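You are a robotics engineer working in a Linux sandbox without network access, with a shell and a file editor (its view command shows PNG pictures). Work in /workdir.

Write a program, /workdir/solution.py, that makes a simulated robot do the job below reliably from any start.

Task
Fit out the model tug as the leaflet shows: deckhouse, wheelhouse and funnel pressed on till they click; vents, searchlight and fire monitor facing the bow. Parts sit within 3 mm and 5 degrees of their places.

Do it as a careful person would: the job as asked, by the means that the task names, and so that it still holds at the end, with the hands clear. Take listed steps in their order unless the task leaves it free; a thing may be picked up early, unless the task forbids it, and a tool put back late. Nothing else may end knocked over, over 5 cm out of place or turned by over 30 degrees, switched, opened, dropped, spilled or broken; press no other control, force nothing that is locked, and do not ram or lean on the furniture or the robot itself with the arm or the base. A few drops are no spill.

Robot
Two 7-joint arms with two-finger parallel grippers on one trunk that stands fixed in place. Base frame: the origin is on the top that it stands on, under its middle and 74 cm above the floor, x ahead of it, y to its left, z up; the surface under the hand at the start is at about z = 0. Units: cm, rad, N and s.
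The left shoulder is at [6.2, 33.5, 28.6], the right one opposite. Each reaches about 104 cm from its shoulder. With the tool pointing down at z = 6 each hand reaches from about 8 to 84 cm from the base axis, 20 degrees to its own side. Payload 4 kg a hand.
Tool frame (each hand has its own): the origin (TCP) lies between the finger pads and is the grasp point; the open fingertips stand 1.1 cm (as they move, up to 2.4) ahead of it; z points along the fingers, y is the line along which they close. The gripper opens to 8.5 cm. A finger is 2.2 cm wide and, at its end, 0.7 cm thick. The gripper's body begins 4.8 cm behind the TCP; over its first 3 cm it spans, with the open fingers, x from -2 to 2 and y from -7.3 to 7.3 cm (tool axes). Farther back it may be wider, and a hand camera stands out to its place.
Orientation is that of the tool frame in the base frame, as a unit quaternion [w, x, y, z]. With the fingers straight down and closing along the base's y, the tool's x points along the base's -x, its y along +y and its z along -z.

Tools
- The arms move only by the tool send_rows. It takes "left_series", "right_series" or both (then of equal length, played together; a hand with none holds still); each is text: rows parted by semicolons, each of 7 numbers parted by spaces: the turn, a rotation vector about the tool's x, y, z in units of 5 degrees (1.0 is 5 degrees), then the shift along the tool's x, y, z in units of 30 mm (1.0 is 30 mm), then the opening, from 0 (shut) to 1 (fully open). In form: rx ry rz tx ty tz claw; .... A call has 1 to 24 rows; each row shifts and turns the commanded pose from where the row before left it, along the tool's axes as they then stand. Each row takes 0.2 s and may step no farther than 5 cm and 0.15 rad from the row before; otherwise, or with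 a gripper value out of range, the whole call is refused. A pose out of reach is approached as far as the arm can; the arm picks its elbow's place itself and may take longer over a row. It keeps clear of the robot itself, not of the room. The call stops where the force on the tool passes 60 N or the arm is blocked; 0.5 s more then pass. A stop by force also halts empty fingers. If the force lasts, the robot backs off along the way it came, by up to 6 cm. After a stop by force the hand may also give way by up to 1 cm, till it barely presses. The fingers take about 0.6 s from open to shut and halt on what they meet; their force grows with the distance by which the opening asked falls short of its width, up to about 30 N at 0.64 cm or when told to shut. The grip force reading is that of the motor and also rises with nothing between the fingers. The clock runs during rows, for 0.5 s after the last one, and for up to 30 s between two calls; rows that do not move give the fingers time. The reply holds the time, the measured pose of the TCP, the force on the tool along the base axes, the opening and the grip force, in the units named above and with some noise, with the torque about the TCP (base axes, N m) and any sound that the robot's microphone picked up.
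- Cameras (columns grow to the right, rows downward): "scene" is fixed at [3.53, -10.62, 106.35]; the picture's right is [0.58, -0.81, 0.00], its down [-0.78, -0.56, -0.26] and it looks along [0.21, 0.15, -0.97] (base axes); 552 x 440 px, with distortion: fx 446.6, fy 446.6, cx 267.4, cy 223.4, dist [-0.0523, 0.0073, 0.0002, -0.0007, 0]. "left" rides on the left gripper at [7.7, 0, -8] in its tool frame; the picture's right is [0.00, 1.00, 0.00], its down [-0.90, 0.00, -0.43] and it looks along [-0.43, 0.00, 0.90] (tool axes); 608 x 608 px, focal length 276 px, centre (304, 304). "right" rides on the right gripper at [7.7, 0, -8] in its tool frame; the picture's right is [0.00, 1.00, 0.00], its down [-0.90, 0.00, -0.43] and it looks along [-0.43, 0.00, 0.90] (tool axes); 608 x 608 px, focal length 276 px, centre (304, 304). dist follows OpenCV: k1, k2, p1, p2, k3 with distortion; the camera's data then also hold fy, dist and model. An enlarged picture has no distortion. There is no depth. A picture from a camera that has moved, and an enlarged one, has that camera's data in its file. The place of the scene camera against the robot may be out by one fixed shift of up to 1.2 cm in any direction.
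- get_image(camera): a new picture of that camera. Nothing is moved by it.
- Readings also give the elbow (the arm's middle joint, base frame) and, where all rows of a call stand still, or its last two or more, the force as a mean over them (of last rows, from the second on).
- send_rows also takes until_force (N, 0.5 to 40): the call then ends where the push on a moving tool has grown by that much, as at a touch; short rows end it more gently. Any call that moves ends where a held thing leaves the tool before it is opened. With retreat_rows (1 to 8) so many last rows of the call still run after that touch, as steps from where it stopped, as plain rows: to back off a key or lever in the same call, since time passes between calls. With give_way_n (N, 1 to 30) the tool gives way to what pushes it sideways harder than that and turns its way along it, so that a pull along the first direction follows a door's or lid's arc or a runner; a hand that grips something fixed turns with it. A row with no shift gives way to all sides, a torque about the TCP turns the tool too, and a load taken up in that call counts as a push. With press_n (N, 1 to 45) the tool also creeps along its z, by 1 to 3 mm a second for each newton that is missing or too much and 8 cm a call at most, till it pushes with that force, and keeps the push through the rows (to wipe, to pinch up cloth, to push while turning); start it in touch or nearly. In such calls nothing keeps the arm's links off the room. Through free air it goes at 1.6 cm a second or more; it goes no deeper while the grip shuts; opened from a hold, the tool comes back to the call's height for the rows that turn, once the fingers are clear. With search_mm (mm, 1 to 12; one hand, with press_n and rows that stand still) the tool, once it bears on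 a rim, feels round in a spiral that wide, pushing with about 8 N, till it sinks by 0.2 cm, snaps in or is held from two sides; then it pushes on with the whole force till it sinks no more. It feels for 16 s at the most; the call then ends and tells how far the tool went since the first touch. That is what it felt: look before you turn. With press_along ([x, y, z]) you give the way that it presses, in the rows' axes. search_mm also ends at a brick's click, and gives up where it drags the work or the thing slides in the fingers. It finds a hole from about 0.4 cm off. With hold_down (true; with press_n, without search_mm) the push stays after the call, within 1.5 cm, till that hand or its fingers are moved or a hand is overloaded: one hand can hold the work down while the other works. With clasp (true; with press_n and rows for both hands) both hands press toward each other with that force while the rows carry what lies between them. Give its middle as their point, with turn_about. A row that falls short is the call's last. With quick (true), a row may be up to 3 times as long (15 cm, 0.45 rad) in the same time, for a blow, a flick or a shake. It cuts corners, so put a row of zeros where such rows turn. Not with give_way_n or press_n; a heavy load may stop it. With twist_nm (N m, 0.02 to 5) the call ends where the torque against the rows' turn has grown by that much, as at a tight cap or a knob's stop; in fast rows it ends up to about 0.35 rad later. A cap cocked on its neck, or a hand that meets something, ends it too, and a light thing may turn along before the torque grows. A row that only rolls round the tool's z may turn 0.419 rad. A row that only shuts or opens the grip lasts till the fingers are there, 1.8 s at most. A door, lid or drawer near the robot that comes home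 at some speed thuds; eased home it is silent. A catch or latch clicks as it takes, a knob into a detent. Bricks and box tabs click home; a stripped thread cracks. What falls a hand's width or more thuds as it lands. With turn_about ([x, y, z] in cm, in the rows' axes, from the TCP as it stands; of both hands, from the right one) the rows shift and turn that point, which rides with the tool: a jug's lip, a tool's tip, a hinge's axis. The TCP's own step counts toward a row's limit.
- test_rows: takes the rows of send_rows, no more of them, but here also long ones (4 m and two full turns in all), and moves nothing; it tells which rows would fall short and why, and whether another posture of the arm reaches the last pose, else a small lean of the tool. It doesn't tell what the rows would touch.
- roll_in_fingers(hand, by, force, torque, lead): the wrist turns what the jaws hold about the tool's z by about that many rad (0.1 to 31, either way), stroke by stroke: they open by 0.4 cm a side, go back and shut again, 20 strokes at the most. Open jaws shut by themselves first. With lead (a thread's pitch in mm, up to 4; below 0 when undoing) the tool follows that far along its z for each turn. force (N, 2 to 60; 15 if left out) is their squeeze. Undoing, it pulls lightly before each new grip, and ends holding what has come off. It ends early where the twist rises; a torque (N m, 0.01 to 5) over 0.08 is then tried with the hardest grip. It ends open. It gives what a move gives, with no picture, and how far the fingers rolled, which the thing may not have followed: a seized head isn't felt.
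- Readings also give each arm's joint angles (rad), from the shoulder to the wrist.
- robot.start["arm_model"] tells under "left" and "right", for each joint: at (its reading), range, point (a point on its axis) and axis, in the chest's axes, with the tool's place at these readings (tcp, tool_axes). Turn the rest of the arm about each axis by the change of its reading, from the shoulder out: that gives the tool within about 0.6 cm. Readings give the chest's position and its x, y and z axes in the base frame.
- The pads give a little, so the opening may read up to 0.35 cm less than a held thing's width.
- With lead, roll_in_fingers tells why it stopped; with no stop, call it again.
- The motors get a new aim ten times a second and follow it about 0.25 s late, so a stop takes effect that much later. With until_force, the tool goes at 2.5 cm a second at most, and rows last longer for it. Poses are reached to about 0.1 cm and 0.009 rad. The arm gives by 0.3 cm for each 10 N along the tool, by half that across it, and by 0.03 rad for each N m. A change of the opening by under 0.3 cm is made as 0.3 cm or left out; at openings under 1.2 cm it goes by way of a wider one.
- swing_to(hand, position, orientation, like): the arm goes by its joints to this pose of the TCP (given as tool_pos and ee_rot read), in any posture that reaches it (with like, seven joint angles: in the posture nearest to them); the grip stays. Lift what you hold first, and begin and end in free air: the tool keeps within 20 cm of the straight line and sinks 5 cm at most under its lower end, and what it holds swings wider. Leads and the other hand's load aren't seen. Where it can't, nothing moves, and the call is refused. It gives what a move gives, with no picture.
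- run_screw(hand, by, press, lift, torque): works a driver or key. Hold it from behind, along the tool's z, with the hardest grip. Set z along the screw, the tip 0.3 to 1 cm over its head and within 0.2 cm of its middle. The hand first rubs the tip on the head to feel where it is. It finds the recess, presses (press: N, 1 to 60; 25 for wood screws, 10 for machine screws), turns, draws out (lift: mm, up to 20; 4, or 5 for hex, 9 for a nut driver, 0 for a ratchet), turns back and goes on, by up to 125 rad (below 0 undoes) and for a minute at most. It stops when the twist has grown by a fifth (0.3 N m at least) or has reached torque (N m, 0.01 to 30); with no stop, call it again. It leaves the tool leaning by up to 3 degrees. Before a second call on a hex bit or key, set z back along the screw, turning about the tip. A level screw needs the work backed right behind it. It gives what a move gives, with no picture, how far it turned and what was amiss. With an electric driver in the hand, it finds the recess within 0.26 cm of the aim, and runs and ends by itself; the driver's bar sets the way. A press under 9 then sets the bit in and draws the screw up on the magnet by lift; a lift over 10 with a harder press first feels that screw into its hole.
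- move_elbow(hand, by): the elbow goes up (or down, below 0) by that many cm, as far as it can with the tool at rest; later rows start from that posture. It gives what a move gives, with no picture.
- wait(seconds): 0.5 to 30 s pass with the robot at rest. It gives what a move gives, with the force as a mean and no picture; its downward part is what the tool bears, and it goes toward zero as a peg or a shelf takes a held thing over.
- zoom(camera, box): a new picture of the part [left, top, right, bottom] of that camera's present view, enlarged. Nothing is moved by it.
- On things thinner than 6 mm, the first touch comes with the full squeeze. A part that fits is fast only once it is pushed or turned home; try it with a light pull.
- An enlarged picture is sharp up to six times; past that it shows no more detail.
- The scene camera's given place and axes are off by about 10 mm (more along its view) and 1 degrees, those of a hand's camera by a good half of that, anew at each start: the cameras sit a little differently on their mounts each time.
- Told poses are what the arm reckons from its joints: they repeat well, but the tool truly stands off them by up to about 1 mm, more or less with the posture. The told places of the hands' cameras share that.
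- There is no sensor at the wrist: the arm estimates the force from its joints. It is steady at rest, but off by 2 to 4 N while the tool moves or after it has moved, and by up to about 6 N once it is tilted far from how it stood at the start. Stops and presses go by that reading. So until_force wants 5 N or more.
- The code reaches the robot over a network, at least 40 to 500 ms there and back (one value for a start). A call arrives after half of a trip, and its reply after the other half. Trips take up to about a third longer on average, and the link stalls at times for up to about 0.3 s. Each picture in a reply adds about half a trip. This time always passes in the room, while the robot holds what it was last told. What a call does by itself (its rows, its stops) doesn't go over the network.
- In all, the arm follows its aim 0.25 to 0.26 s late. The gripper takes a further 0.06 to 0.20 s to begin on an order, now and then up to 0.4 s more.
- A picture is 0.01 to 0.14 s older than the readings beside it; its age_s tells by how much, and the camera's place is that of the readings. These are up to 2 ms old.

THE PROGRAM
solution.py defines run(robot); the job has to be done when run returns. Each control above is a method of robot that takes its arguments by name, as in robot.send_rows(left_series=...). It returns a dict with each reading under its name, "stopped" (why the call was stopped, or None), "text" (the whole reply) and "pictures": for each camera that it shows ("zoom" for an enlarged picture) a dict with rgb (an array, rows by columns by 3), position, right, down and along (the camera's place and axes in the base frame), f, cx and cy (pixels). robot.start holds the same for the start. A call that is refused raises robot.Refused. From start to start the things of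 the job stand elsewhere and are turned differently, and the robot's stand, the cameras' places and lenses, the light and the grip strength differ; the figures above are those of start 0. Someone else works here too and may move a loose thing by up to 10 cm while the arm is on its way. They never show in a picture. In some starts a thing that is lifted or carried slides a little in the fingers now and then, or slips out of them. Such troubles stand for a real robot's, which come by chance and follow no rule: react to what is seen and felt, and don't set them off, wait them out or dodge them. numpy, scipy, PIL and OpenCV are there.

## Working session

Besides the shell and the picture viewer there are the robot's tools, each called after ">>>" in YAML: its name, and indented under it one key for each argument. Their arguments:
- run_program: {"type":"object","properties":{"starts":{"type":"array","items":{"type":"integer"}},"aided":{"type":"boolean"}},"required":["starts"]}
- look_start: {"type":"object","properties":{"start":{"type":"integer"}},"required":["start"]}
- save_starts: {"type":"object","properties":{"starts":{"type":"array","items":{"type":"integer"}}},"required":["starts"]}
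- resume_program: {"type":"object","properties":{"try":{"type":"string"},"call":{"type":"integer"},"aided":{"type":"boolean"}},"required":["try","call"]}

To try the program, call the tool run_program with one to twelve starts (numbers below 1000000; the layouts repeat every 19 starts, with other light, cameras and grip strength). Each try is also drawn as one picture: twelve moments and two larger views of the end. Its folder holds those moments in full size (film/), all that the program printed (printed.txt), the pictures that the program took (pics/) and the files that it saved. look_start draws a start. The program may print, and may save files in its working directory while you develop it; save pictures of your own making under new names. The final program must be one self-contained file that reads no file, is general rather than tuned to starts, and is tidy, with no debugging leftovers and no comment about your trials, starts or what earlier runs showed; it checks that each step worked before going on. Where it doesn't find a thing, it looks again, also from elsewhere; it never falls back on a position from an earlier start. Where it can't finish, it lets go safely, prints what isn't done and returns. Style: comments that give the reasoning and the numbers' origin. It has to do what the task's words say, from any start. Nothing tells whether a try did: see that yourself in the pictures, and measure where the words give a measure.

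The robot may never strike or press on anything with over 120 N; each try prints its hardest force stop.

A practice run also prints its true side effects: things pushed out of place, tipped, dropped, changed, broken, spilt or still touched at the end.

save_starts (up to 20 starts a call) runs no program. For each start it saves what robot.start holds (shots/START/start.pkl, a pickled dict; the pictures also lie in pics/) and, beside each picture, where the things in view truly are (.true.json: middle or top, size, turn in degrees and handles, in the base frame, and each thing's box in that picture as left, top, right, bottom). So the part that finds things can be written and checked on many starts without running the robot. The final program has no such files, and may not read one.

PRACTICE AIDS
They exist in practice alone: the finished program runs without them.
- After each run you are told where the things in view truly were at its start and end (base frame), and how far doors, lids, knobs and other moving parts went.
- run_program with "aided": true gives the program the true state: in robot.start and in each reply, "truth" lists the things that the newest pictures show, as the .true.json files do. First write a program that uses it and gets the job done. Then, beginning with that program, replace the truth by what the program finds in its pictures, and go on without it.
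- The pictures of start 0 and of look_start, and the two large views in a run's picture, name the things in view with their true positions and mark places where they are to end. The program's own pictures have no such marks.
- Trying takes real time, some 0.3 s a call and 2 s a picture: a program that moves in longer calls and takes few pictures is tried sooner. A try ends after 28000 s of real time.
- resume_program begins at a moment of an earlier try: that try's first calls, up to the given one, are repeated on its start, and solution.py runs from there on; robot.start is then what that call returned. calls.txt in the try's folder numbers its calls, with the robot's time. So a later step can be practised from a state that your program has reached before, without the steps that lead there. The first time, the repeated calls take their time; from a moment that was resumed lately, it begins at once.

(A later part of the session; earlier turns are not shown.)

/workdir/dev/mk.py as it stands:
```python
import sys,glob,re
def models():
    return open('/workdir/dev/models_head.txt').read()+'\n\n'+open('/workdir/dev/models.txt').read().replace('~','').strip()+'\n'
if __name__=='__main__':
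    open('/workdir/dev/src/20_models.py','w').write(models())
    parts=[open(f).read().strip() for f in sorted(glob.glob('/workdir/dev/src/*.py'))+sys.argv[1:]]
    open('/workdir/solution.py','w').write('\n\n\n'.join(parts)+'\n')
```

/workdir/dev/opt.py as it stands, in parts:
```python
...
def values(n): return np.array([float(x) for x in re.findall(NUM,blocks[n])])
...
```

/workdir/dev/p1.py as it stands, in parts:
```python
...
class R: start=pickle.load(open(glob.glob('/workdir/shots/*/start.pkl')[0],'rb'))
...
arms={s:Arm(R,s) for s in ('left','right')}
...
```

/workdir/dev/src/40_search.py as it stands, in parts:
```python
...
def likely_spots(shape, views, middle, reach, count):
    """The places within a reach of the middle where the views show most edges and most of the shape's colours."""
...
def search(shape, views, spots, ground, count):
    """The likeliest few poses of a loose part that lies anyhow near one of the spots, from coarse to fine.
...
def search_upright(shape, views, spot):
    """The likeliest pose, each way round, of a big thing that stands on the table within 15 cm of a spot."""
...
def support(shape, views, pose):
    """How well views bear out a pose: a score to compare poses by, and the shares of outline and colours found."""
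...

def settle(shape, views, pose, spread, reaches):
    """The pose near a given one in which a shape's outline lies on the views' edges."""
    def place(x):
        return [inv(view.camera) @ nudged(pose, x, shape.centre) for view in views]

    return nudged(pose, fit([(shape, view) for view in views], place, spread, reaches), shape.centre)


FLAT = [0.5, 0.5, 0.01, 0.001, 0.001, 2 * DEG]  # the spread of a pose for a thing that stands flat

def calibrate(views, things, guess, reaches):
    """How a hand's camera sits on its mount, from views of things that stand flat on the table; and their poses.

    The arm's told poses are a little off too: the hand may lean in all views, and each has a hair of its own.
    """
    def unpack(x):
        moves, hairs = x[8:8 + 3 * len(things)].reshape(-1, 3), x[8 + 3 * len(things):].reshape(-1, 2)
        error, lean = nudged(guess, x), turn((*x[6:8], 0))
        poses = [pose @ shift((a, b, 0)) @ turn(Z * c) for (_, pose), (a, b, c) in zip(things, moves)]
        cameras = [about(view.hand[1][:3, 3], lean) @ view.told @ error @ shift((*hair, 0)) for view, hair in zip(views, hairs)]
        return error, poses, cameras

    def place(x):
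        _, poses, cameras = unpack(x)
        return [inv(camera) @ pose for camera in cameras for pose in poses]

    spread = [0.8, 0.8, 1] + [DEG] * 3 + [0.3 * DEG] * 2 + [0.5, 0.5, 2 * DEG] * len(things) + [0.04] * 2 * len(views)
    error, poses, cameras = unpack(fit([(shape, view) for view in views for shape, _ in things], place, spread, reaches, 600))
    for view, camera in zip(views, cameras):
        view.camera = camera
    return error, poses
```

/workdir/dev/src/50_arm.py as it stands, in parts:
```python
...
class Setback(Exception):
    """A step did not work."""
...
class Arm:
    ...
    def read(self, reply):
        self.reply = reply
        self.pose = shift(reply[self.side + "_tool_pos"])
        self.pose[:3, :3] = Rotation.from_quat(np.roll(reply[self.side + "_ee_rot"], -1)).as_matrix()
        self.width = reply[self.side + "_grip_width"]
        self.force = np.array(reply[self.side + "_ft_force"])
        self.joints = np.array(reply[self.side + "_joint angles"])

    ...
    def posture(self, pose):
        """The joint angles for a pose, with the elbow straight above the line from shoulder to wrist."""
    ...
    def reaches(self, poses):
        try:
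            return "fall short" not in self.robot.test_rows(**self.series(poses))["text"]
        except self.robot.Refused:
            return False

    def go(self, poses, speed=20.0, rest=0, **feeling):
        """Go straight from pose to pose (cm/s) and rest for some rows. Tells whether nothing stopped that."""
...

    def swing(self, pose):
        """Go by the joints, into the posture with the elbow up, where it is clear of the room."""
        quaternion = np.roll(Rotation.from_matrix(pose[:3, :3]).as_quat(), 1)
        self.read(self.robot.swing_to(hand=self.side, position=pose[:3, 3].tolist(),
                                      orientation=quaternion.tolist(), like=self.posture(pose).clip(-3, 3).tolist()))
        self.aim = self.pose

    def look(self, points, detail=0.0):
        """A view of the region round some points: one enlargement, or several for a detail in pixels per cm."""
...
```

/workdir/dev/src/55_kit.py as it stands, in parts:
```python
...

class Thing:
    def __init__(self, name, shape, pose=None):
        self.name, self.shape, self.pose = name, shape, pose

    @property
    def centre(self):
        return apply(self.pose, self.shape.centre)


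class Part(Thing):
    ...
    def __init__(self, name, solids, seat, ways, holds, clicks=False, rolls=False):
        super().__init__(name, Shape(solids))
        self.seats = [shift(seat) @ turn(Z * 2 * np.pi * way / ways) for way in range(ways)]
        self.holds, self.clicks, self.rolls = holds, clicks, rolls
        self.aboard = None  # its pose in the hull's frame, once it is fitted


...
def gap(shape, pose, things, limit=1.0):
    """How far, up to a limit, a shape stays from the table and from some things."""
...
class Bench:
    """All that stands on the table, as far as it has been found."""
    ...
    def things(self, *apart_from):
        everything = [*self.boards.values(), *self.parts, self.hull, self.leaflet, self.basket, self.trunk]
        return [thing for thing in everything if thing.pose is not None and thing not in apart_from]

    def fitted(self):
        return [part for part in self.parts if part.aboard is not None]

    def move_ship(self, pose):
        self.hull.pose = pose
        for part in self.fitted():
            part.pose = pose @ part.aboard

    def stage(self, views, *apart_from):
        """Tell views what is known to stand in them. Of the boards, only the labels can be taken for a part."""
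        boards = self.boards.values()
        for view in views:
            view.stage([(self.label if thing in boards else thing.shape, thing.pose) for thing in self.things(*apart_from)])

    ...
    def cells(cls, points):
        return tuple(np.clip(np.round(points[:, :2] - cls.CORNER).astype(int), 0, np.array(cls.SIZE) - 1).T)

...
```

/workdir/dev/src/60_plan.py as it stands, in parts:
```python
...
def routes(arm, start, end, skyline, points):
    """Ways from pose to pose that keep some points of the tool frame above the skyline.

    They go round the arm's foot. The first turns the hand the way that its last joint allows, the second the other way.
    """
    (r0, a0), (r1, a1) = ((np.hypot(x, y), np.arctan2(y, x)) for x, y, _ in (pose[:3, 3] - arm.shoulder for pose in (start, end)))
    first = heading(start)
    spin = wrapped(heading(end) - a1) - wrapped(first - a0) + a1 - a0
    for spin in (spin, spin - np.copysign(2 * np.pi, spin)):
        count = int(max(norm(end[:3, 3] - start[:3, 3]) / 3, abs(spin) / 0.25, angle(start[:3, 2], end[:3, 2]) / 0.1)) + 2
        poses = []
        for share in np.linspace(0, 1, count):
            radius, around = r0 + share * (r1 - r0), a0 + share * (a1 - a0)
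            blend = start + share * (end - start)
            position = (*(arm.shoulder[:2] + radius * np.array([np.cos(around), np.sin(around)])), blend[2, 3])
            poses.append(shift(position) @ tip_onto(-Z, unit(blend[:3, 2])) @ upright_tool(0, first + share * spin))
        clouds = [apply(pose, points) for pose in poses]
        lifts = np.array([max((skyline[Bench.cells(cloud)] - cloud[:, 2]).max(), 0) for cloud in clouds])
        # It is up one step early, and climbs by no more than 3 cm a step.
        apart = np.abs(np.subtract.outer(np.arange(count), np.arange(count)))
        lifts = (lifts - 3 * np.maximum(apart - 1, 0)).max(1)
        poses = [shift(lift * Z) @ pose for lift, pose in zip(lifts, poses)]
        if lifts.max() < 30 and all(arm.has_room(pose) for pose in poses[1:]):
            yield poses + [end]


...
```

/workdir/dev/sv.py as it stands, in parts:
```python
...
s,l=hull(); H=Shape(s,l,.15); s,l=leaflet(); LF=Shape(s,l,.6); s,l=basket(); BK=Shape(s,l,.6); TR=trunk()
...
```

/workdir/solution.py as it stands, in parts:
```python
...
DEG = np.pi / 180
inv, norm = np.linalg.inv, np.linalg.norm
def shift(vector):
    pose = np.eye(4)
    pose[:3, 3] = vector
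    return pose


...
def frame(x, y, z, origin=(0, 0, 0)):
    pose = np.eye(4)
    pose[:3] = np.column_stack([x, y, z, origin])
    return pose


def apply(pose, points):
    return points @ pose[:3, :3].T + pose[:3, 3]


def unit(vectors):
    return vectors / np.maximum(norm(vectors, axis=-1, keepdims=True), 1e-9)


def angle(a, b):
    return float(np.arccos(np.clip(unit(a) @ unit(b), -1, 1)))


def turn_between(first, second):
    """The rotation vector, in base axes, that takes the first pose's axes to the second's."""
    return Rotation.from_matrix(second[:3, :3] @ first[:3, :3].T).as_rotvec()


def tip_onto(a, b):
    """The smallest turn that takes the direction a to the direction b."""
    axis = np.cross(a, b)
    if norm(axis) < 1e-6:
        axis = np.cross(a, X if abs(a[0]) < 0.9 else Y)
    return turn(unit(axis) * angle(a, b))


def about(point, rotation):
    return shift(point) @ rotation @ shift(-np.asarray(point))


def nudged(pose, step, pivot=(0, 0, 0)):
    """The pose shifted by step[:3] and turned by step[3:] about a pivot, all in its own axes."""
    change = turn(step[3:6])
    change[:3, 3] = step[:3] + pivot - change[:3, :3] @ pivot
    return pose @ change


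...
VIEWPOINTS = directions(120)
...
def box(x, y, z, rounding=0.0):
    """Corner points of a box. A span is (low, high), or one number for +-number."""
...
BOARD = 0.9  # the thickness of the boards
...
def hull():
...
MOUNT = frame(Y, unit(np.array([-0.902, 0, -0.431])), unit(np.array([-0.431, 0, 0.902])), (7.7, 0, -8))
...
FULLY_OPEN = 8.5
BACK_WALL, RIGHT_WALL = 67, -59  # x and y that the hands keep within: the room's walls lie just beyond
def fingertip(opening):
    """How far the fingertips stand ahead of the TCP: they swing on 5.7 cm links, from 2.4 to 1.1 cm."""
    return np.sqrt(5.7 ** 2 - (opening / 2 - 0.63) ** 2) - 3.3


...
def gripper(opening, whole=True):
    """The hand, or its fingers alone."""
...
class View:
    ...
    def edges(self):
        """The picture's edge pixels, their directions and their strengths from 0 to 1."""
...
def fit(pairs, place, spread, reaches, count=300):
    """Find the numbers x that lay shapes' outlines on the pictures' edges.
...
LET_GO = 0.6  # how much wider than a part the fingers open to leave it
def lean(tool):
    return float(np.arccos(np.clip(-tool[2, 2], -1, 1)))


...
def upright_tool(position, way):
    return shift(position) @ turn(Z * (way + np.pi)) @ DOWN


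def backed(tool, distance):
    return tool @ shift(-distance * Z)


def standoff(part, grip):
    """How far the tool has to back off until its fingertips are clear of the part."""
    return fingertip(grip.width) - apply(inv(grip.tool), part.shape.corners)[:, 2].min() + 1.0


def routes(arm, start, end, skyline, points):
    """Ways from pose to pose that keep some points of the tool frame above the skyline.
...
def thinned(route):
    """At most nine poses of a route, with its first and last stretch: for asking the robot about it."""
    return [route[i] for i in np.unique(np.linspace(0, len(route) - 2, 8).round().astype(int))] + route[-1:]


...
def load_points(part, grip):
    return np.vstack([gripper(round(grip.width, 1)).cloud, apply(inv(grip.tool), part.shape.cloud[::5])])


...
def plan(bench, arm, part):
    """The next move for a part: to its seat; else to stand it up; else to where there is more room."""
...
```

```bash
cd /workdir/dev; cat > src/70_job.py <<'E'
# ---------------------------------------------------------------- the job

# Where the camera stands (x, y for the left hand) and which way it lies from the fingers while
# it surveys its half of the table. Four headings let the camera's own errors be told apart.
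STATIONS = [(32, 37, 90), (40, 22, 0), (32, 14, -90), (22, 22, -170)]
PARK = (31, 47, 90)
LOOSE = [0.25] * 3 + [6 * DEG] * 3  # the spread of a loose part's pose after the search


def convincing(evidence):
    """A thing in its true pose shows well over these shares of its outline and its colours."""
    _, outline, colours = evidence
    return outline > 0.36 and colours > 0.3 and outline + 0.3 * colours > 0.66


def likeliest(shape, views, poses):
    evidence = [support(shape, views, pose) for pose in poses]
    return max(zip(poses, evidence), key=lambda pair: pair[1])


class Job:
    def __init__(self, robot):
        self.robot, self.bench = robot, Bench()
        self.arms = [Arm(robot, "left"), Arm(robot, "right")]
        self.active = None  # the arm that is not parked

    # ------------------------------------------------------------ getting about

    def station(self, arm, x, y, way, height):
        return upright_tool((x, y * arm.sign, height), way * DEG * arm.sign) @ shift(-MOUNT[0, 3] * X)

    def travel(self, arm, end, part=None, grip=None, rest=2):
        """Go over everything to a pose. An empty hand stays above the tallest part, wherever that may stand."""
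        skyline = self.bench.skyline(part)
        points = load_points(part, grip) if part else gripper(FULLY_OPEN).cloud
        ways = list(routes(arm, arm.aim, end, np.maximum(skyline, 5 if part else 13), points))
        for route in ways:
            if arm.reaches(thinned(route)):
                if not arm.go(route, 14 if part else 22, rest):
                    raise Setback(f"the {arm.side} hand was stopped on its way: {arm.reply['stopped']}")
                return
        if part or not ways:
            raise Setback(f"the {arm.side} arm finds no way")
        # The wrist has wound itself up. A swing may sink by 5 cm, so it is made high up.
        arm.go([shift(max(27 - arm.aim[2, 3], 0) * Z) @ arm.aim])
        arm.swing(shift(max(27 - end[2, 3], 0) * Z) @ end)
        if not arm.go([end], 22, rest) or norm(arm.pose - end) > 0.5:
            raise Setback(f"the {arm.side} arm falls short")

    def use(self, arm):
        """Only one arm is over the table's middle at a time."""
        if self.active not in (arm, None):
            self.travel(self.active, self.station(self.active, *PARK, 32), rest=0)
        self.active = arm
        return arm

    # ------------------------------------------------------------ finding things

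    def survey(self, arm):
        arm.opening, views = FULLY_OPEN, []
        for station in STATIONS:
            self.travel(self.use(arm), self.station(arm, *station, 36))
            views.append(arm.look(box((8, 55), sorted((-16 * arm.sign, 55 * arm.sign)), (0, 0)), 16))
        return views

    def find_upright(self, thing, views, spot):
        self.bench.stage(views, thing, *self.bench.parts)
        poses = [settle(thing.shape, views, pose, FLAT, [0.8, 0.5, 0.3]) for pose in search_upright(thing.shape, views, np.array(spot))]
        thing.pose = max(poses, key=lambda pose: sum(support(thing.shape, views, pose)[1:]))

    def get_bearings(self, arm):
        """Find how this hand's camera sits, the big things, and the parts on its side."""
        bench, views = self.bench, self.survey(arm)
        board, middle = bench.boards[arm.side], np.array([32, 28 * arm.sign, 0])

        # The board's plain outline is caught from afar, though the views disagree by up to 3 cm at first.
        def trial(pose):
            error, (pose,) = calibrate(views, [(board.shape, pose)], np.eye(4), [2.5, 2, 1.5, 1, 0.6, 0.3])
            return support(board.shape, views, pose)[1], error

        guesses = [search_upright(board.shape, [view], middle)[0] for view in views]
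        arm.mount_error = trial(max(guesses, key=lambda pose: trial(pose)[0]))[1]
        for thing, spot in ((bench.hull, (28, 0, 0)), (board, middle), (bench.leaflet, (58, 0, 0)), (bench.basket, (42, 58, 0))):
            if thing.pose is None:
                self.find_upright(thing, views, spot)
        near = []
        for way in (-140, -20, 100):
            self.travel(arm, upright_tool(bench.hull.pose[:3, 3] + 20 * Z, way * DEG * arm.sign) @ shift(-2.5 * X))
            near.append(arm.look(apply(bench.hull.pose, bench.hull.shape.corners)))
        bench.stage(views, *bench.things())
        arm.mount_error, (bench.hull.pose, board.pose) = calibrate(
            views + near, [(bench.hull.shape, bench.hull.pose), (board.shape, board.pose)], arm.mount_error, [0.8, 0.5, 0.3, 0.2, 0.15])
        if support(bench.hull.shape, views + near, bench.hull.pose)[1] < 0.5:
            raise Setback("the hull is not made out")
        self.find_parts(views, middle, 26, [part for part in bench.parts if part.pose is None and part.side == arm.side])

    def ground(self, spot, reach):
        return [(board.shape, board.pose, BOARD) for board in self.bench.boards.values()
                if board.pose is not None and norm((board.centre - spot)[:2]) < board.shape.radius + reach]

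    def find_part(self, part, views, spots):
        """Look for a part near some spots. Tells whether it is there."""
        self.bench.stage(views, part)
        poses = list(search(part.shape, views, spots, self.ground(np.mean(spots, axis=0), 20), 6))
        if part.pose is not None:
            poses.append(part.pose)
        pose, evidence = likeliest(part.shape, views, [settle(part.shape, views, pose, LOOSE, [0.3, 0.2, 0.12]) for pose in poses])
        part.pose = self.at_rest(part, views, pose) if convincing(evidence) else None
        return part.pose is not None

    def at_rest(self, part, views, pose):
        """The pose made more exact by knowing that the part lies on the table or on a board."""
        if angle(pose[:3, 2], Z) < (6 if part.rolls else 2.5) * DEG:
            pose = about(apply(pose, part.shape.centre), tip_onto(pose[:3, 2], Z)) @ pose
        lowest = apply(pose, part.shape.corners)[:, 2].min()
        level = min((0, BOARD), key=lambda level: abs(level - lowest))
        if abs(level - lowest) < 0.35:
            pose = shift((level - lowest) * Z) @ pose
        return settle_level(part.shape, views, pose, 0.2, 3 * DEG, [0.2, 0.1])

    def find_parts(self, views, middle, reach, parts):
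        """Look for parts all over a region: the conspicuous ones first, so that they mislead no other search."""
        for count in (7, 14):
            for part in sorted(parts, key=lambda part: -len(part.shape.skin)):
                if part.pose is None:
                    self.bench.stage(views)
                    self.find_part(part, views, likely_spots(part.shape, views, np.append(middle[:2], 1.8), reach, count))

    def two_views(self, arm, spot, reach, detail=0.0):
        """Views of a spot's surroundings from above, from left and right of it."""
        outward = (spot - arm.shoulder)[:2]
        over = np.clip(arm.shoulder[:2] + unit(outward) * max(norm(outward), 22), (20, RIGHT_WALL + 18), (44, 55))
        arm.opening, views = FULLY_OPEN, []
        poses = [upright_tool((*over, 22), np.arctan2(outward[1], outward[0])) @ shift(aside * Y) for aside in (-8, 8)]
        for pose in sorted(poses, key=lambda pose: norm(pose - arm.aim)):
            cloud = apply(pose, gripper(FULLY_OPEN).cloud)
            self.travel(arm, shift(np.clip((self.bench.skyline()[Bench.cells(cloud)] - cloud[:, 2]).max(), 0, 4.5) * Z) @ pose)
            views.append(arm.look(spot + box(reach, reach, 0), detail))
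        return views

    def examine(self, part):
        """Look at a part where it was last seen, then round about there, then everywhere. Gives the arm for it."""
        if part.pose is not None:
            arm, spot = self.use(self.arms[int(part.centre[1] < 0)]), part.centre
            if self.find_part(part, self.two_views(arm, spot, part.shape.radius + 3), [spot]):
                return arm
            print(f"The {part.name} is not where it was.")
            self.find_parts(self.two_views(arm, spot, part.shape.radius + 12, 18), spot, 13, [part])
        for arm in sorted(self.arms, key=lambda arm: arm is not self.active):
            if part.pose is None:
                self.find_parts(self.survey(arm), np.array([32, 22 * arm.sign, 0]), 32, [part])
        raise Setback(f"the {part.name} " + ("is not to be seen" if part.pose is None else "lies elsewhere"))

    # ------------------------------------------------------------ handling a part

    def pick(self, move):
        """Take a part and lift it. Gives the grip as it then is."""
        arm, part, grip = move.arm, move.part, move.grip
        arm.opening = min(grip.width + 3, FULLY_OPEN)
        self.travel(arm, backed(part.pose @ grip.tool, standoff(part, grip)))
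        view = arm.look(part.centre + 1.2 * part.shape.radius * VIEWPOINTS)
        self.bench.stage([view], part)
        pose = settle_level(part.shape, [view], part.pose, 0.2, 1.5 * DEG, [0.35, 0.2, 0.1])
        if not convincing(support(part.shape, [view], pose)):
            raise Setback(f"the {part.name} does not lie as it did")
        part.pose = pose
        arm.opening = grip.width + move.spare
        arm.go([backed(pose @ grip.tool, standoff(part, grip) - 0.5)], rest=2)
        arm.go([pose @ grip.tool], 2.5, 1, until_force=8)
        if norm((arm.pose - pose @ grip.tool)[:3, 3]) > 0.35:
            raise Setback(f"the fingers met something on their way to the {part.name}")
        arm.trim(pose @ grip.tool)
        arm.grip(0)
        if abs(arm.width - grip.width) > 0.6:
            raise Setback(f"the fingers closed to {arm.width:.2f} cm on the {part.name}, not to {grip.width:.2f}")
        # The closing fingers centre the part; across them it stays where it was.
        slip = (inv(arm.pose) @ pose @ grip.tool)[:3, 3] * (1, 0, 1)
        grip = grip._replace(tool=grip.tool @ shift(-slip))
        self.held = part
        if not arm.go([shift(3.5 * Z) @ arm.aim], 5, 2):
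            raise Setback(f"the {part.name} was not lifted: {arm.reply['stopped']}")
        return self.check_grip(arm, part, grip, self.look_at_load(arm, part, grip))

    def look_at_load(self, arm, part, grip):
        part.pose = arm.pose @ inv(grip.tool)
        view = arm.look(part.centre + (part.shape.radius + 0.5) * VIEWPOINTS)
        self.bench.stage([view], part)
        return view

    def check_grip(self, arm, part, grip, view):
        """The grip as a view shows it. The pads leave the part free to slide and to pitch, and a round one to roll."""
        tool = view.hand[1]
        pose = tool @ inv(grip.tool)
        spread = [0.1, 0.1, 0.06, DEG, 1.5 * DEG, (6 if part.rolls else 2) * DEG]
        pose = settle(part.shape, [view], pose, spread, [0.35, 0.2, 0.1, 0.06], tool)
        evidence = support(part.shape, [view], pose)
        if not convincing(evidence):
            raise Setback(f"the {part.name} is not in the fingers as it should be")
        part.pose = pose
        return grip._replace(tool=inv(pose) @ tool)

    def see_ship(self, views, spot):
        """Find the ship anew, by what the views show of it near a spot."""
        bench = self.bench
        members = [(bench.hull.shape, np.eye(4))] + [(part.shape, part.aboard) for part in bench.fitted()]
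        before, pivot = bench.hull.pose, apply(inv(bench.hull.pose), spot)

        def place(x):
            return [inv(view.camera) @ nudged(before, x, pivot) @ aboard for view in views for _, aboard in members]

        x = fit([(shape, view) for view in views for shape, _ in members], place,
                [0.2, 0.2, 0.03, 0.1 * DEG, 0.1 * DEG, DEG], [0.4, 0.25, 0.12, 0.07], 900)
        bench.move_ship(nudged(before, x, pivot))

    def fit_on(self, move, grip):
        arm, part, bench = move.arm, move.part, self.bench
        seat = inv(bench.hull.pose) @ move.target
        hover = 2.4
        while gap(part.shape, shift(hover * Z) @ move.target, bench.things(part)) < 0.6:
            hover += 0.4
        self.travel(arm, shift(hover * Z) @ move.target @ grip.tool, part, grip)
        for height in (1.2, 0.95):
            part.pose = arm.pose @ inv(grip.tool)
            view = arm.look(np.vstack([apply(pose, part.shape.corners) for pose in (part.pose, move.target)]
                                      + [move.target[:3, 3] + box(3, 3, 0)]))
            bench.stage([view])
            grip = self.check_grip(arm, part, grip, view)
            bench.stage([view])
            self.see_ship([view], move.target[:3, 3])
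            arm.go([shift(height * Z) @ bench.hull.pose @ seat @ grip.tool], 3, 2)
        home = bench.hull.pose @ seat @ grip.tool
        arm.trim(shift(0.95 * Z) @ home)
        down = {"press_along": (-home[2, :3]).tolist()}
        arm.go([shift(-1.3 * Z) @ arm.aim], 0.6, until_force=6)
        if (arm.pose - home)[2, 3] > 0.35:
            arm.go([], rest=2, press_n=10, search_mm=4, **down)
        if part.clicks:
            arm.go([], rest=10, press_n=28, **down)
        else:
            arm.go([], rest=4, press_n=9, **down)
        self.let_go(arm, part, grip)
        part.pose = bench.hull.pose @ seat
        self.inspect(arm, part, seat)

    def let_go(self, arm, part, grip):
        # The arm gives by 0.3 cm for each 10 N, and would spring down by that when the fingers open.
        arm.go([shift(0.02 * Z) @ arm.pose], rest=1)
        arm.grip(grip.width + LET_GO)
        self.held = None
        arm.go([backed(arm.aim, standoff(part, grip))], 4)

    def inspect(self, arm, part, seat):
        bench = self.bench
        arm.opening = FULLY_OPEN
        views = []
        above = shift((max(apply(thing.pose, thing.shape.corners)[:, 2].max() for thing in bench.fitted() + [part]) + 4 - arm.aim[2, 3]).clip(0) * Z) @ arm.aim
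        for aside in (-4, 4):
            arm.go([above, above @ shift((-3, aside, 0))], rest=2)
            views.append(arm.look(part.centre + (part.shape.radius + 1.5) * VIEWPOINTS))
        bench.stage(views)
        self.see_ship(views, part.centre)
        part.pose = settle(part.shape, views, bench.hull.pose @ seat, [0.1, 0.1, 0.3, 3 * DEG, 3 * DEG, 6 * DEG], [0.4, 0.2, 0.1, 0.06])
        off = inv(bench.hull.pose @ seat) @ part.pose
        part.aboard = seat

    def set_down(self, move, grip):
        arm, part = move.arm, move.part
        self.travel(arm, shift(2 * Z) @ move.target @ grip.tool, part, grip)
        grip = self.check_grip(arm, part, grip, self.look_at_load(arm, part, grip))
        arm.go([shift(0.4 * Z) @ move.target @ grip.tool], 3, 1)
        arm.go([shift(-0.4 * Z) @ move.target @ grip.tool], 0.5, until_force=5)
        self.let_go(arm, part, grip)
        part.pose = move.target

    def advance(self, part):
        arm = self.examine(part)
        move = plan(self.bench, arm, part)
        if not move:
            raise Setback(f"there is no way to take the {part.name}")
        grip = self.pick(move)
        (self.fit_on if move.final else self.set_down)(move, grip)

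    def run(self):
        # The shelf hangs over the far side of the table: both wrists come out from under it before they rise.
        for arm in self.arms:
            arm.go([shift((31 - arm.aim[0, 3], 26 * arm.sign - arm.aim[1, 3], 0)) @ arm.aim])
        for arm in self.arms[::-1]:
            arm.swing(self.station(arm, *PARK, 32))
        for arm in self.arms[::-1]:
            self.get_bearings(arm)
        for part in self.bench.parts:
            for _ in range(4):
                if part.aboard is None:
                    try:
                        self.advance(part)
                    except Setback as setback:
                        print(f"Setback: {setback}.")
                        self.active.grip(min(self.active.width + 1, FULLY_OPEN))
        self.use(None)


def run(robot):
    Job(robot).run()
E
python3 - <<'E'
s=open('src/40_search.py').read()
a=s.index('def settle('); b=s.index('FLAT =')
s=s[:a]+'''def settle(shape, views, pose, spread, reaches, axes=None):
    """The pose near a given one in which a shape's outline lies on the views' edges.

    The spread is along the shape's own axes or those of another pose.
    """
    pivot = frame(*(pose if axes is None else axes)[:3, :3].T, apply(pose, shape.centre))
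    within = inv(pivot) @ pose

    def place(x):
        return [inv(view.camera) @ nudged(pivot, x) @ within for view in views]

    return nudged(pivot, fit([(shape, view) for view in views], place, spread, reaches)) @ within


def settle_level(shape, views, pose, slack, swing, reaches):
    """The same for a thing that can only have slid and turned on the table."""
    return settle(shape, views, pose, [slack, slack, 1e-3, 1e-4, 1e-4, swing], reaches, np.eye(4))


'''+s[s.index('def calibrate'):]
open('src/40_search.py','w').write(s)
s=open('src/70_job.py').read()
s=s.replace("settle(thing.shape, views, pose, FLAT, [0.8, 0.5, 0.3]) for pose in","settle_level(thing.shape, views, pose, 0.5, 2 * DEG, [0.8, 0.5, 0.3])\n                 for pose in")
s=s.replace("            if thing.pose is None:\n                self.find_upright","            if thing.pose is None and spot[1] * arm.sign >= 0:\n                self.find_upright")
open('src/70_job.py','w').write(s)
s=open('src/55_kit.py').read()
s=s.replace("""        self.aboard = None""","""        self.side = "right" if name in ON_THE_RIGHT else "left"
        self.aboard = None""")
s=s.replace("""class Thing:""",'''# These come on board B, and are looked for on its side first.
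ON_THE_RIGHT = ("windlass", "wheelhouse", "roof", "fire monitor", "searchlight", "mast")


class Thing:''')
open('src/55_kit.py','w').write(s)
s=open('src/50_arm.py').read()
s=s.replace('''    def swing(self''','''    def trim(self, pose):
        """The arm stops up to 0.1 cm short of its aim: aim past the pose until the tool is there."""
        for _ in range(3):
            short = (pose - self.pose)[:3, 3]
            if norm(short) > 0.05:
                self.go([shift(short) @ self.aim], rest=1)

    def grip(self, opening):
        self.opening = opening
        self.go([], rest=3)

    def swing(self''')
open('src/50_arm.py','w').write(s)
E
cat > x_debug.py <<'E'
# ---- development hooks
import pickle,time,sys,traceback
np.set_printoptions(suppress=True,linewidth=220,precision=2)
LOG=open('log.txt','w'); REC=[]; T0=time.time(); JOB=[]
def log(*a): print(*a,file=LOG,flush=True)
def six(T): return f"{T[:3,3]} {(turn_between(np.eye(4),T)/DEG).round(1)}"
def wrap(owner,name):
    def deco(f):
        old=getattr(owner,name) if owner else globals()[name]
        new=lambda *a,**k:f(old,*a,**k)
        setattr(owner,name,new) if owner else globals().__setitem__(name,new)
    return deco
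def caller(n=3): return sys._getframe(n).f_code.co_name
NV=[0]; TRUTH=[[]]
@wrap(Arm,'look')
def _(old,a,*x,**k):
    v=old(a,*x,**k); v.n=NV[0]; NV[0]+=1; s=255/max(255,np.percentile(v.rgb,99.95))
    cv2.imwrite(f'v{v.n:03d}.jpg',np.clip(v.rgb*s+.5,0,255).astype('u1')[...,::-1],[cv2.IMWRITE_JPEG_QUALITY,96,cv2.IMWRITE_JPEG_SAMPLING_FACTOR,cv2.IMWRITE_JPEG_SAMPLING_FACTOR_444])
    REC.append(dict(kind='view',n=v.n,f=v.f,centre=v.centre,told=v.told,camera=v.camera,w=a.width,side=a.side,by=caller(),pose=a.pose,q=a.joints,things={t.name:t.pose for t in JOB[0].bench.things()},fitted=[p.name for p in JOB[0].bench.fitted()]))
    return v
@wrap(Arm,'go')
def _(old,a,poses,*x,**k):
    r=old(a,poses,*x,**k); R=a.reply
    extra=[l for l in R['text'].split('\n') if not any(l.startswith(p) for p in ('left_','right_','time_s','chest'))]
    if k.keys()-{'rest'} or R['stopped'] or caller() in('grip','trim','let_go') or R.get('sound'):
        log(f"   go {caller()} t={R['time_s']:.0f} {({q:v for q,v in k.items() if q not in ('press_along','rest')})} p={a.pose[:3,3]} F={a.force.round(0)} w={a.width}",' '.join(extra)[:230])
    return r
@wrap(Arm,'swing')
def _(old,a,p): log('  SWING',a.side,a.joints,a.posture(p)); return old(a,p)
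def name_of(shape): return ([t.name for t in [JOB[0].bench.hull]+JOB[0].bench.parts if t.shape is shape]+[None])[0]
@wrap(None,'support')
def _(old,shape,views,pose):
    r=old(shape,views,pose); n=name_of(shape); c=caller()
    if n and c not in('<listcomp>','<lambda>','likeliest'): log(f'  support {c} {n} v{[v.n for v in views]} {np.array(r)}'); REC.append(dict(kind='fit',by=c,name=n,views=[v.n for v in views],pose=pose,ev=r))
    return r
@wrap(None,'likeliest')
def _(old,shape,views,poses):
    p,r=old(shape,views,poses); n=name_of(shape)
    log(f'  likeliest {caller()} {n} v{[v.n for v in views]} {np.array(r)} c={apply(p,shape.centre)} tilt {angle(p[:3,2],Z)/DEG:.0f} yaw {np.arctan2(p[1,0],p[0,0])/DEG:.0f} low {apply(p,shape.corners)[:,2].min():.2f}'); REC.append(dict(kind='fit',by=caller(),name=n,views=[v.n for v in views],pose=p,ev=r))
    return p,r
@wrap(None,'plan')
def _(old,b,arm,p,*x):
    t=time.time(); m=old(b,arm,p,*x)
    log(f"PLAN {p.name} {arm.side} {time.time()-t:.0f}s at {time.time()-T0:.0f}s",m and f"final={m.final} w={m.grip.width:.2f} y={m.grip.tool[:3,1]} tip={apply(m.grip.tool,fingertip(m.grip.width)*Z)} lean {lean(p.pose@m.grip.tool)/DEG:.0f}->{lean(m.target@m.grip.tool)/DEG:.0f} spare {m.spare} take={(p.pose@m.grip.tool)[:3,3]} leave={(m.target@m.grip.tool)[:3,3]}")
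    return m
@wrap(Job,'check_grip')
def _(old,j,arm,part,grip,*x):
    g=old(j,arm,part,grip,*x); c=part.shape.centre
    log('  grip change',apply(inv(g.tool),c)-apply(inv(grip.tool),c),(turn_between(inv(grip.tool),inv(g.tool))/DEG).round(1)); return g
@wrap(Job,'see_ship')
def _(old,j,views,spot):
    b=j.bench.hull.pose; r=old(j,views,spot); a=j.bench.hull.pose
    log('  ship change',apply(a@inv(b),spot)-spot,(turn_between(b,a)/DEG).round(2)); REC.append(dict(kind='fit',by='see_ship',name='hull',views=[v.n for v in views],pose=a,ev=(0,0,0))); return r
@wrap(Job,'inspect')
def _(old,j,arm,part,seat):
    try: return old(j,arm,part,seat)
    finally:
        if part.pose is not None:
            log('  SEATED',part.name,six(inv(j.bench.hull.pose@seat)@part.pose)); REC.append(dict(kind='fit',by='seated',name=part.name,views=[NV[0]-2,NV[0]-1],pose=part.pose,ev=(0,0,0)))
def run(robot):
    JOB.append(Job(robot))
    try: JOB[0].run()
    except Exception: log(traceback.format_exc()); print(traceback.format_exc()[-600:])
    pickle.dump(REC,open('rec.pkl','wb')); print(f"{time.time()-T0:.0f}s real")
E
python3 mk.py x_debug.py; python3 -c "import ast;ast.parse(open('/workdir/solution.py').read())"; (OMP_NUM_THREADS=1 nohup python3 p1.py $(seq 1 15) 17 18 > /tmp/p1.out 2>&1 &)
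```

```text
(no output)
```

>>> run_program:
  starts: [9,13]
  aided: true

```text
start 9: the program ran to its end; ended at 78 s after 45 calls; force stops 0; side effects: none; picture: runs/010_start9/film.png
truly, at the start (base frame, cm): tug hull on its plinth middle [29.6, -5.0, 3.8], turned 145.0 degrees; wheelhouse roof middle [26.9, -29.2, 1.8], turned -171.0 degrees; brass searchlight middle [30.2, -39.7, 2.1], turned -67.0 degrees; red fire monitor middle [44.7, -32.7, 2.2], turned 107.0 degrees; yellow mast middle [40.1, -33.9, 5.9], turned -32.0 degrees; cowl vent middle [36.4, 29.0, 2.5], turned -177.0 degrees; cowl vent middle [23.4, 26.4, 2.5], turned -153.0 degrees; green anchor windlass middle [30.3, -35.1, 1.9], turned 26.0 degrees; blue towing winch middle [23.8, 17.2, 2.3], turned 56.0 degrees; orange lifeboat middle [29.6, 32.9, 2.0], turned -152.0 degrees; flagstaff middle [28.3, 20.7, 3.6], turned -88.0 degrees; white deckhouse middle [41.2, 17.3, 2.5], turned -85.0 degrees; brown wheelhouse middle [38.3, -40.2, 2.4], turned 101.0 degrees; yellow funnel middle [43.0, 30.9, 3.2], turned 39.0 degrees; wheelhouse board middle [34.8, -31.5, 0.8], turned -89.0 degrees; tug leaflet middle [61.5, 5.4, 13.3], turned -91.0 degrees
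truly, at the end (base frame, cm): tug hull on its plinth middle [29.6, -5.0, 3.8], turned 145.0 degrees; wheelhouse roof middle [26.9, -29.2, 1.8], turned -171.0 degrees; red fire monitor middle [44.7, -32.7, 2.2], turned 107.0 degrees; yellow mast middle [40.1, -33.9, 5.9], turned -32.0 degrees; cowl vent middle [36.4, 29.0, 2.5], turned -177.0 degrees; cowl vent middle [23.4, 26.4, 2.5], turned -153.0 degrees; blue towing winch middle [23.8, 17.2, 2.3], turned 56.0 degrees; orange lifeboat middle [29.6, 32.9, 2.0], turned -152.0 degrees; flagstaff middle [28.3, 20.7, 3.6], turned -88.0 degrees; white deckhouse middle [41.2, 17.3, 2.5], turned -85.0 degrees; yellow funnel middle [43.0, 30.9, 3.2], turned 39.0 degrees; blue t-shirt middle [35.9, 55.1, 3.9], its own corners (two of the hem, then the upper outer ends) [[27.8, 55.6, 0.6], [35.4, 57.4, 0.5], [37.5, 45.3, 0.5], [29.8, 62.4, 0.7]], the middle of its top edge [45.1, 49.9, 0.6], 17% lying open; tug leaflet middle [61.5, 5.4, 13.3], turned -91.0 degrees; deckhouse board middle [34.3, 26.8, 0.8], turned -88.0 degrees; wheelhouse board middle [34.8, -31.5, 0.8], turned -89.0 degrees; wash basket middle [45.8, 54.1, 4.3], turned -90.0 degrees
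.py", line 1416, in get_bearings
    bench, views = self.bench, self.survey(arm)
                               ~~~~~~~~~~~^^^^^
  File "solution.py", line 1404, in survey
    self.travel(self.use(arm), self.station(arm, *station, 36))
                ~~~~~~~~^^^^^
  File "solution.py", line 1395, in use
    self.travel(self.active, self.station(self.active, *PARK, 32), rest=0)
    ~~~~~~~~~~~^^^^^^^^^^^^^^^^^^^^^^^^^^^^^^^^^^^^^^^^^^^^^^^^^^^^^^^^^^^
  File "solution.py", line 1385, in travel
    raise Setback(f"the {arm.side} arm finds no way")
<run_path>.Setback: the right arm finds no way

119s real

start 13: the program ran to its end; ended at 72 s after 45 calls; force stops 0; side effects: none; picture: runs/010_start13/film.png
truly, at the start (base frame, cm): tug hull on its plinth middle [25.3, 12.5, 3.8], turned 158.0 degrees; wheelhouse roof middle [39.2, -28.1, 1.8], turned 2.0 degrees; brass searchlight middle [29.5, -15.8, 2.1], turned -27.0 degrees; red fire monitor middle [33.6, -30.7, 1.3], turned -176.0 degrees; yellow mast middle [24.0, -29.4, 5.9], turned -168.0 degrees; cowl vent middle [29.6, 40.7, 2.5], turned 25.0 degrees; cowl vent middle [20.0, 26.2, 1.6], turned 110.0 degrees; green anchor windlass middle [19.2, -16.7, 1.9], turned 10.0 degrees; blue towing winch middle [28.5, 45.9, 2.3], turned 81.0 degrees; orange lifeboat middle [35.1, 29.9, 2.0], turned 76.0 degrees; flagstaff middle [23.6, 31.1, 3.6], turned -90.0 degrees; white deckhouse middle [39.2, 39.8, 2.5], turned -171.0 degrees; brown wheelhouse middle [37.1, -16.8, 2.4], turned 11.0 degrees; yellow funnel middle [34.7, 46.4, 3.2], turned -92.0 degrees; tug leaflet middle [55.8, 4.4, 13.3], turned -92.0 degrees; deckhouse board middle [29.8, 37.0, 0.8], turned -90.0 degrees
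truly, at the end (base frame, cm): tug hull on its plinth middle [25.3, 12.5, 3.8], turned 158.0 degrees; cowl vent middle [29.6, 40.7, 2.5], turned 25.0 degrees; cowl vent middle [20.0, 26.2, 1.6], turned 110.0 degrees; green anchor windlass middle [19.2, -16.7, 1.9], turned 10.0 degrees; blue towing winch middle [28.5, 45.9, 2.3], turned 81.0 degrees; orange lifeboat middle [35.1, 29.9, 2.0], turned 76.0 degrees; flagstaff middle [23.6, 31.1, 3.6], turned -90.0 degrees; white deckhouse middle [39.2, 39.8, 2.5], turned -171.0 degrees; brown wheelhouse middle [37.1, -16.8, 2.4], turned 11.0 degrees; yellow funnel middle [34.7, 46.4, 3.2], turned -92.0 degrees; deckhouse board middle [29.8, 37.0, 0.8], turned -90.0 degrees; tug leaflet middle [55.8, 4.4, 13.3], turned -92.0 degrees; blue t-shirt middle [30.9, 65.1, 3.9], its own corners (two of the hem, then the upper outer ends) [[22.8, 65.6, 0.6], [30.4, 67.4, 0.5], [32.5, 55.3, 0.5], [24.8, 72.4, 0.7]], the middle of its top edge [40.1, 59.8, 0.6], 17% lying open; wheelhouse board middle [29.8, -20.0, 0.8], turned -90.0 degrees; wash basket middle [40.8, 64.1, 4.3], turned -90.0 degrees; orange t-shirt middle [53.0, 62.3, 3.9], its own corners (two of the hem, then the upper outer ends) [[55.4, 56.2, 0.5], [50.7, 61.3, 0.5], [54.0, 73.1, 0.5], [56.9, 64.7, 0.5]], the middle of its top edge [55.2, 63.9, 8.0], 17% lying open
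.py", line 1416, in get_bearings
    bench, views = self.bench, self.survey(arm)
                               ~~~~~~~~~~~^^^^^
  File "solution.py", line 1404, in survey
    self.travel(self.use(arm), self.station(arm, *station, 36))
                ~~~~~~~~^^^^^
  File "solution.py", line 1395, in use
    self.travel(self.active, self.station(self.active, *PARK, 32), rest=0)
    ~~~~~~~~~~~^^^^^^^^^^^^^^^^^^^^^^^^^^^^^^^^^^^^^^^^^^^^^^^^^^^^^^^^^^^
  File "solution.py", line 1385, in travel
    raise Setback(f"the {arm.side} arm finds no way")
<run_path>.Setback: the right arm finds no way

115s real
```

```bash
cd /workdir/dev; wc -l src/*; cat /tmp/p1.out; python3 - <<'E'
s=open('src/60_plan.py').read()
s=s.replace('''    for spin in (spin, spin - np.copysign(2 * np.pi, spin)):
''','''    # Where the way bulges out under the shelf, it keeps the wrist below that.
    ceiling = 26 if max(r0, r1) * np.cos(np.clip(0, *sorted((a0, a1)))) > 29 else 99
    for spin in (spin, spin - np.copysign(2 * np.pi, spin)):
''').replace("np.sin(around)])), blend[2, 3])","np.sin(around)])), min(blend[2, 3], ceiling))")
open('src/60_plan.py','w').write(s)
E
python3 mk.py x_debug.py; cat /workdir/runs/010_start9/log.txt; ls /workdir/runs/010_start9
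```

```text
  249 src/10_geometry.py
  167 src/20_models.py
   42 src/25_robot.py
  171 src/30_view.py
  222 src/40_search.py
  163 src/50_arm.py
  125 src/55_kit.py
  191 src/60_plan.py
  304 src/70_job.py
 1634 total
1: deckh(y) windl(x) winch(y) lifeb(x8,8) flags(y16,16) port (x) starb(x24,24) funne<92>(x12,12 8s)<92>(x44,48)(x) wheel(y) roof(y) fire (y) searc(x24,24) mast(x8,8)  40s
2: deckh<9>(y9,0) windl<24>(x19,40)(x) winch(y24,24) lifeb(x8,8) flags(y24,24) port <90>(x58,32) starb(y56,56)(x) funne(x) wheel(y) roof<21>(x13,8) fire (y) searc(x) mast(x)  34s
3: deckh(y) windl<29>(x24,8) winch(y8,8) lifeb(x) flags(y16,16) port <90> NONE!! starb(x) funne(x) wheel(y) roof<19>(y7,16) fire (y) searc(x) mast(x)  30s
  SWING right [-1.23  0.34 -1.81  2.04  0.36  1.21  2.41] [-0.25 -0.11 -0.    1.92 -0.    1.33 -1.32]
  SWING left [-0.01 -0.13 -0.23  1.82 -0.03  1.44  2.92] [-0.25 -0.11  0.    1.92  0.    1.33 -1.32]
  support get_bearings hull v[0, 1, 2, 3, 4, 5, 6] [114.76   0.75   0.96]
  likeliest find_part wheelhouse v[0, 1, 2, 3] [-3.07  0.7   0.56] c=[ 38.25 -40.22   2.41] tilt 0 yaw 101 low 0.89
  likeliest find_part roof v[0, 1, 2, 3] [10.79  0.64  0.97] c=[ 26.85 -29.23   1.77] tilt 1 yaw -171 low 0.82
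  likeliest find_part windlass v[0, 1, 2, 3] [4.07 0.4  0.86] c=[ 30.25 -35.04   1.91] tilt 1 yaw -154 low 0.88
  likeliest find_part mast v[0, 1, 2, 3] [11.9   0.66  0.86] c=[ 40.04 -33.87   5.94] tilt 0 yaw 148 low 0.93
  likeliest find_part searchlight v[0, 1, 2, 3] [4.42 0.68 0.91] c=[ 30.13 -39.65   2.13] tilt 1 yaw -68 low 0.91
  likeliest find_part fire monitor v[0, 1, 2, 3] [3.72 0.64 0.91] c=[ 44.67 -32.65   2.15] tilt 0 yaw 107 low 0.88
Traceback (most recent call last):
  File "solution.py", line 1710, in run
    try: JOB[0].run()
         ~~~~~~~~~~^^
  File "solution.py", line 1633, in run
    self.get_bearings(arm)
    ~~~~~~~~~~~~~~~~~^^^^^
  File "solution.py", line 1416, in get_bearings
    bench, views = self.bench, self.survey(arm)
                               ~~~~~~~~~~~^^^^^
  File "solution.py", line 1404, in survey
    self.travel(self.use(arm), self.station(arm, *station, 36))
                ~~~~~~~~^^^^^
  File "solution.py", line 1395, in use
    self.travel(self.active, self.station(self.active, *PARK, 32), rest=0)
    ~~~~~~~~~~~^^^^^^^^^^^^^^^^^^^^^^^^^^^^^^^^^^^^^^^^^^^^^^^^^^^^^^^^^^^
  File "solution.py", line 1385, in travel
    raise Setback(f"the {arm.side} arm finds no way")
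<run_path>.Setback: the right arm finds no way

calls.txt
film
film.png
log.txt
pics
printed.txt
rec.pkl
solution.py
v000.jpg
v001.jpg
v002.jpg
v003.jpg
v004.jpg
v005.jpg
v006.jpg
```

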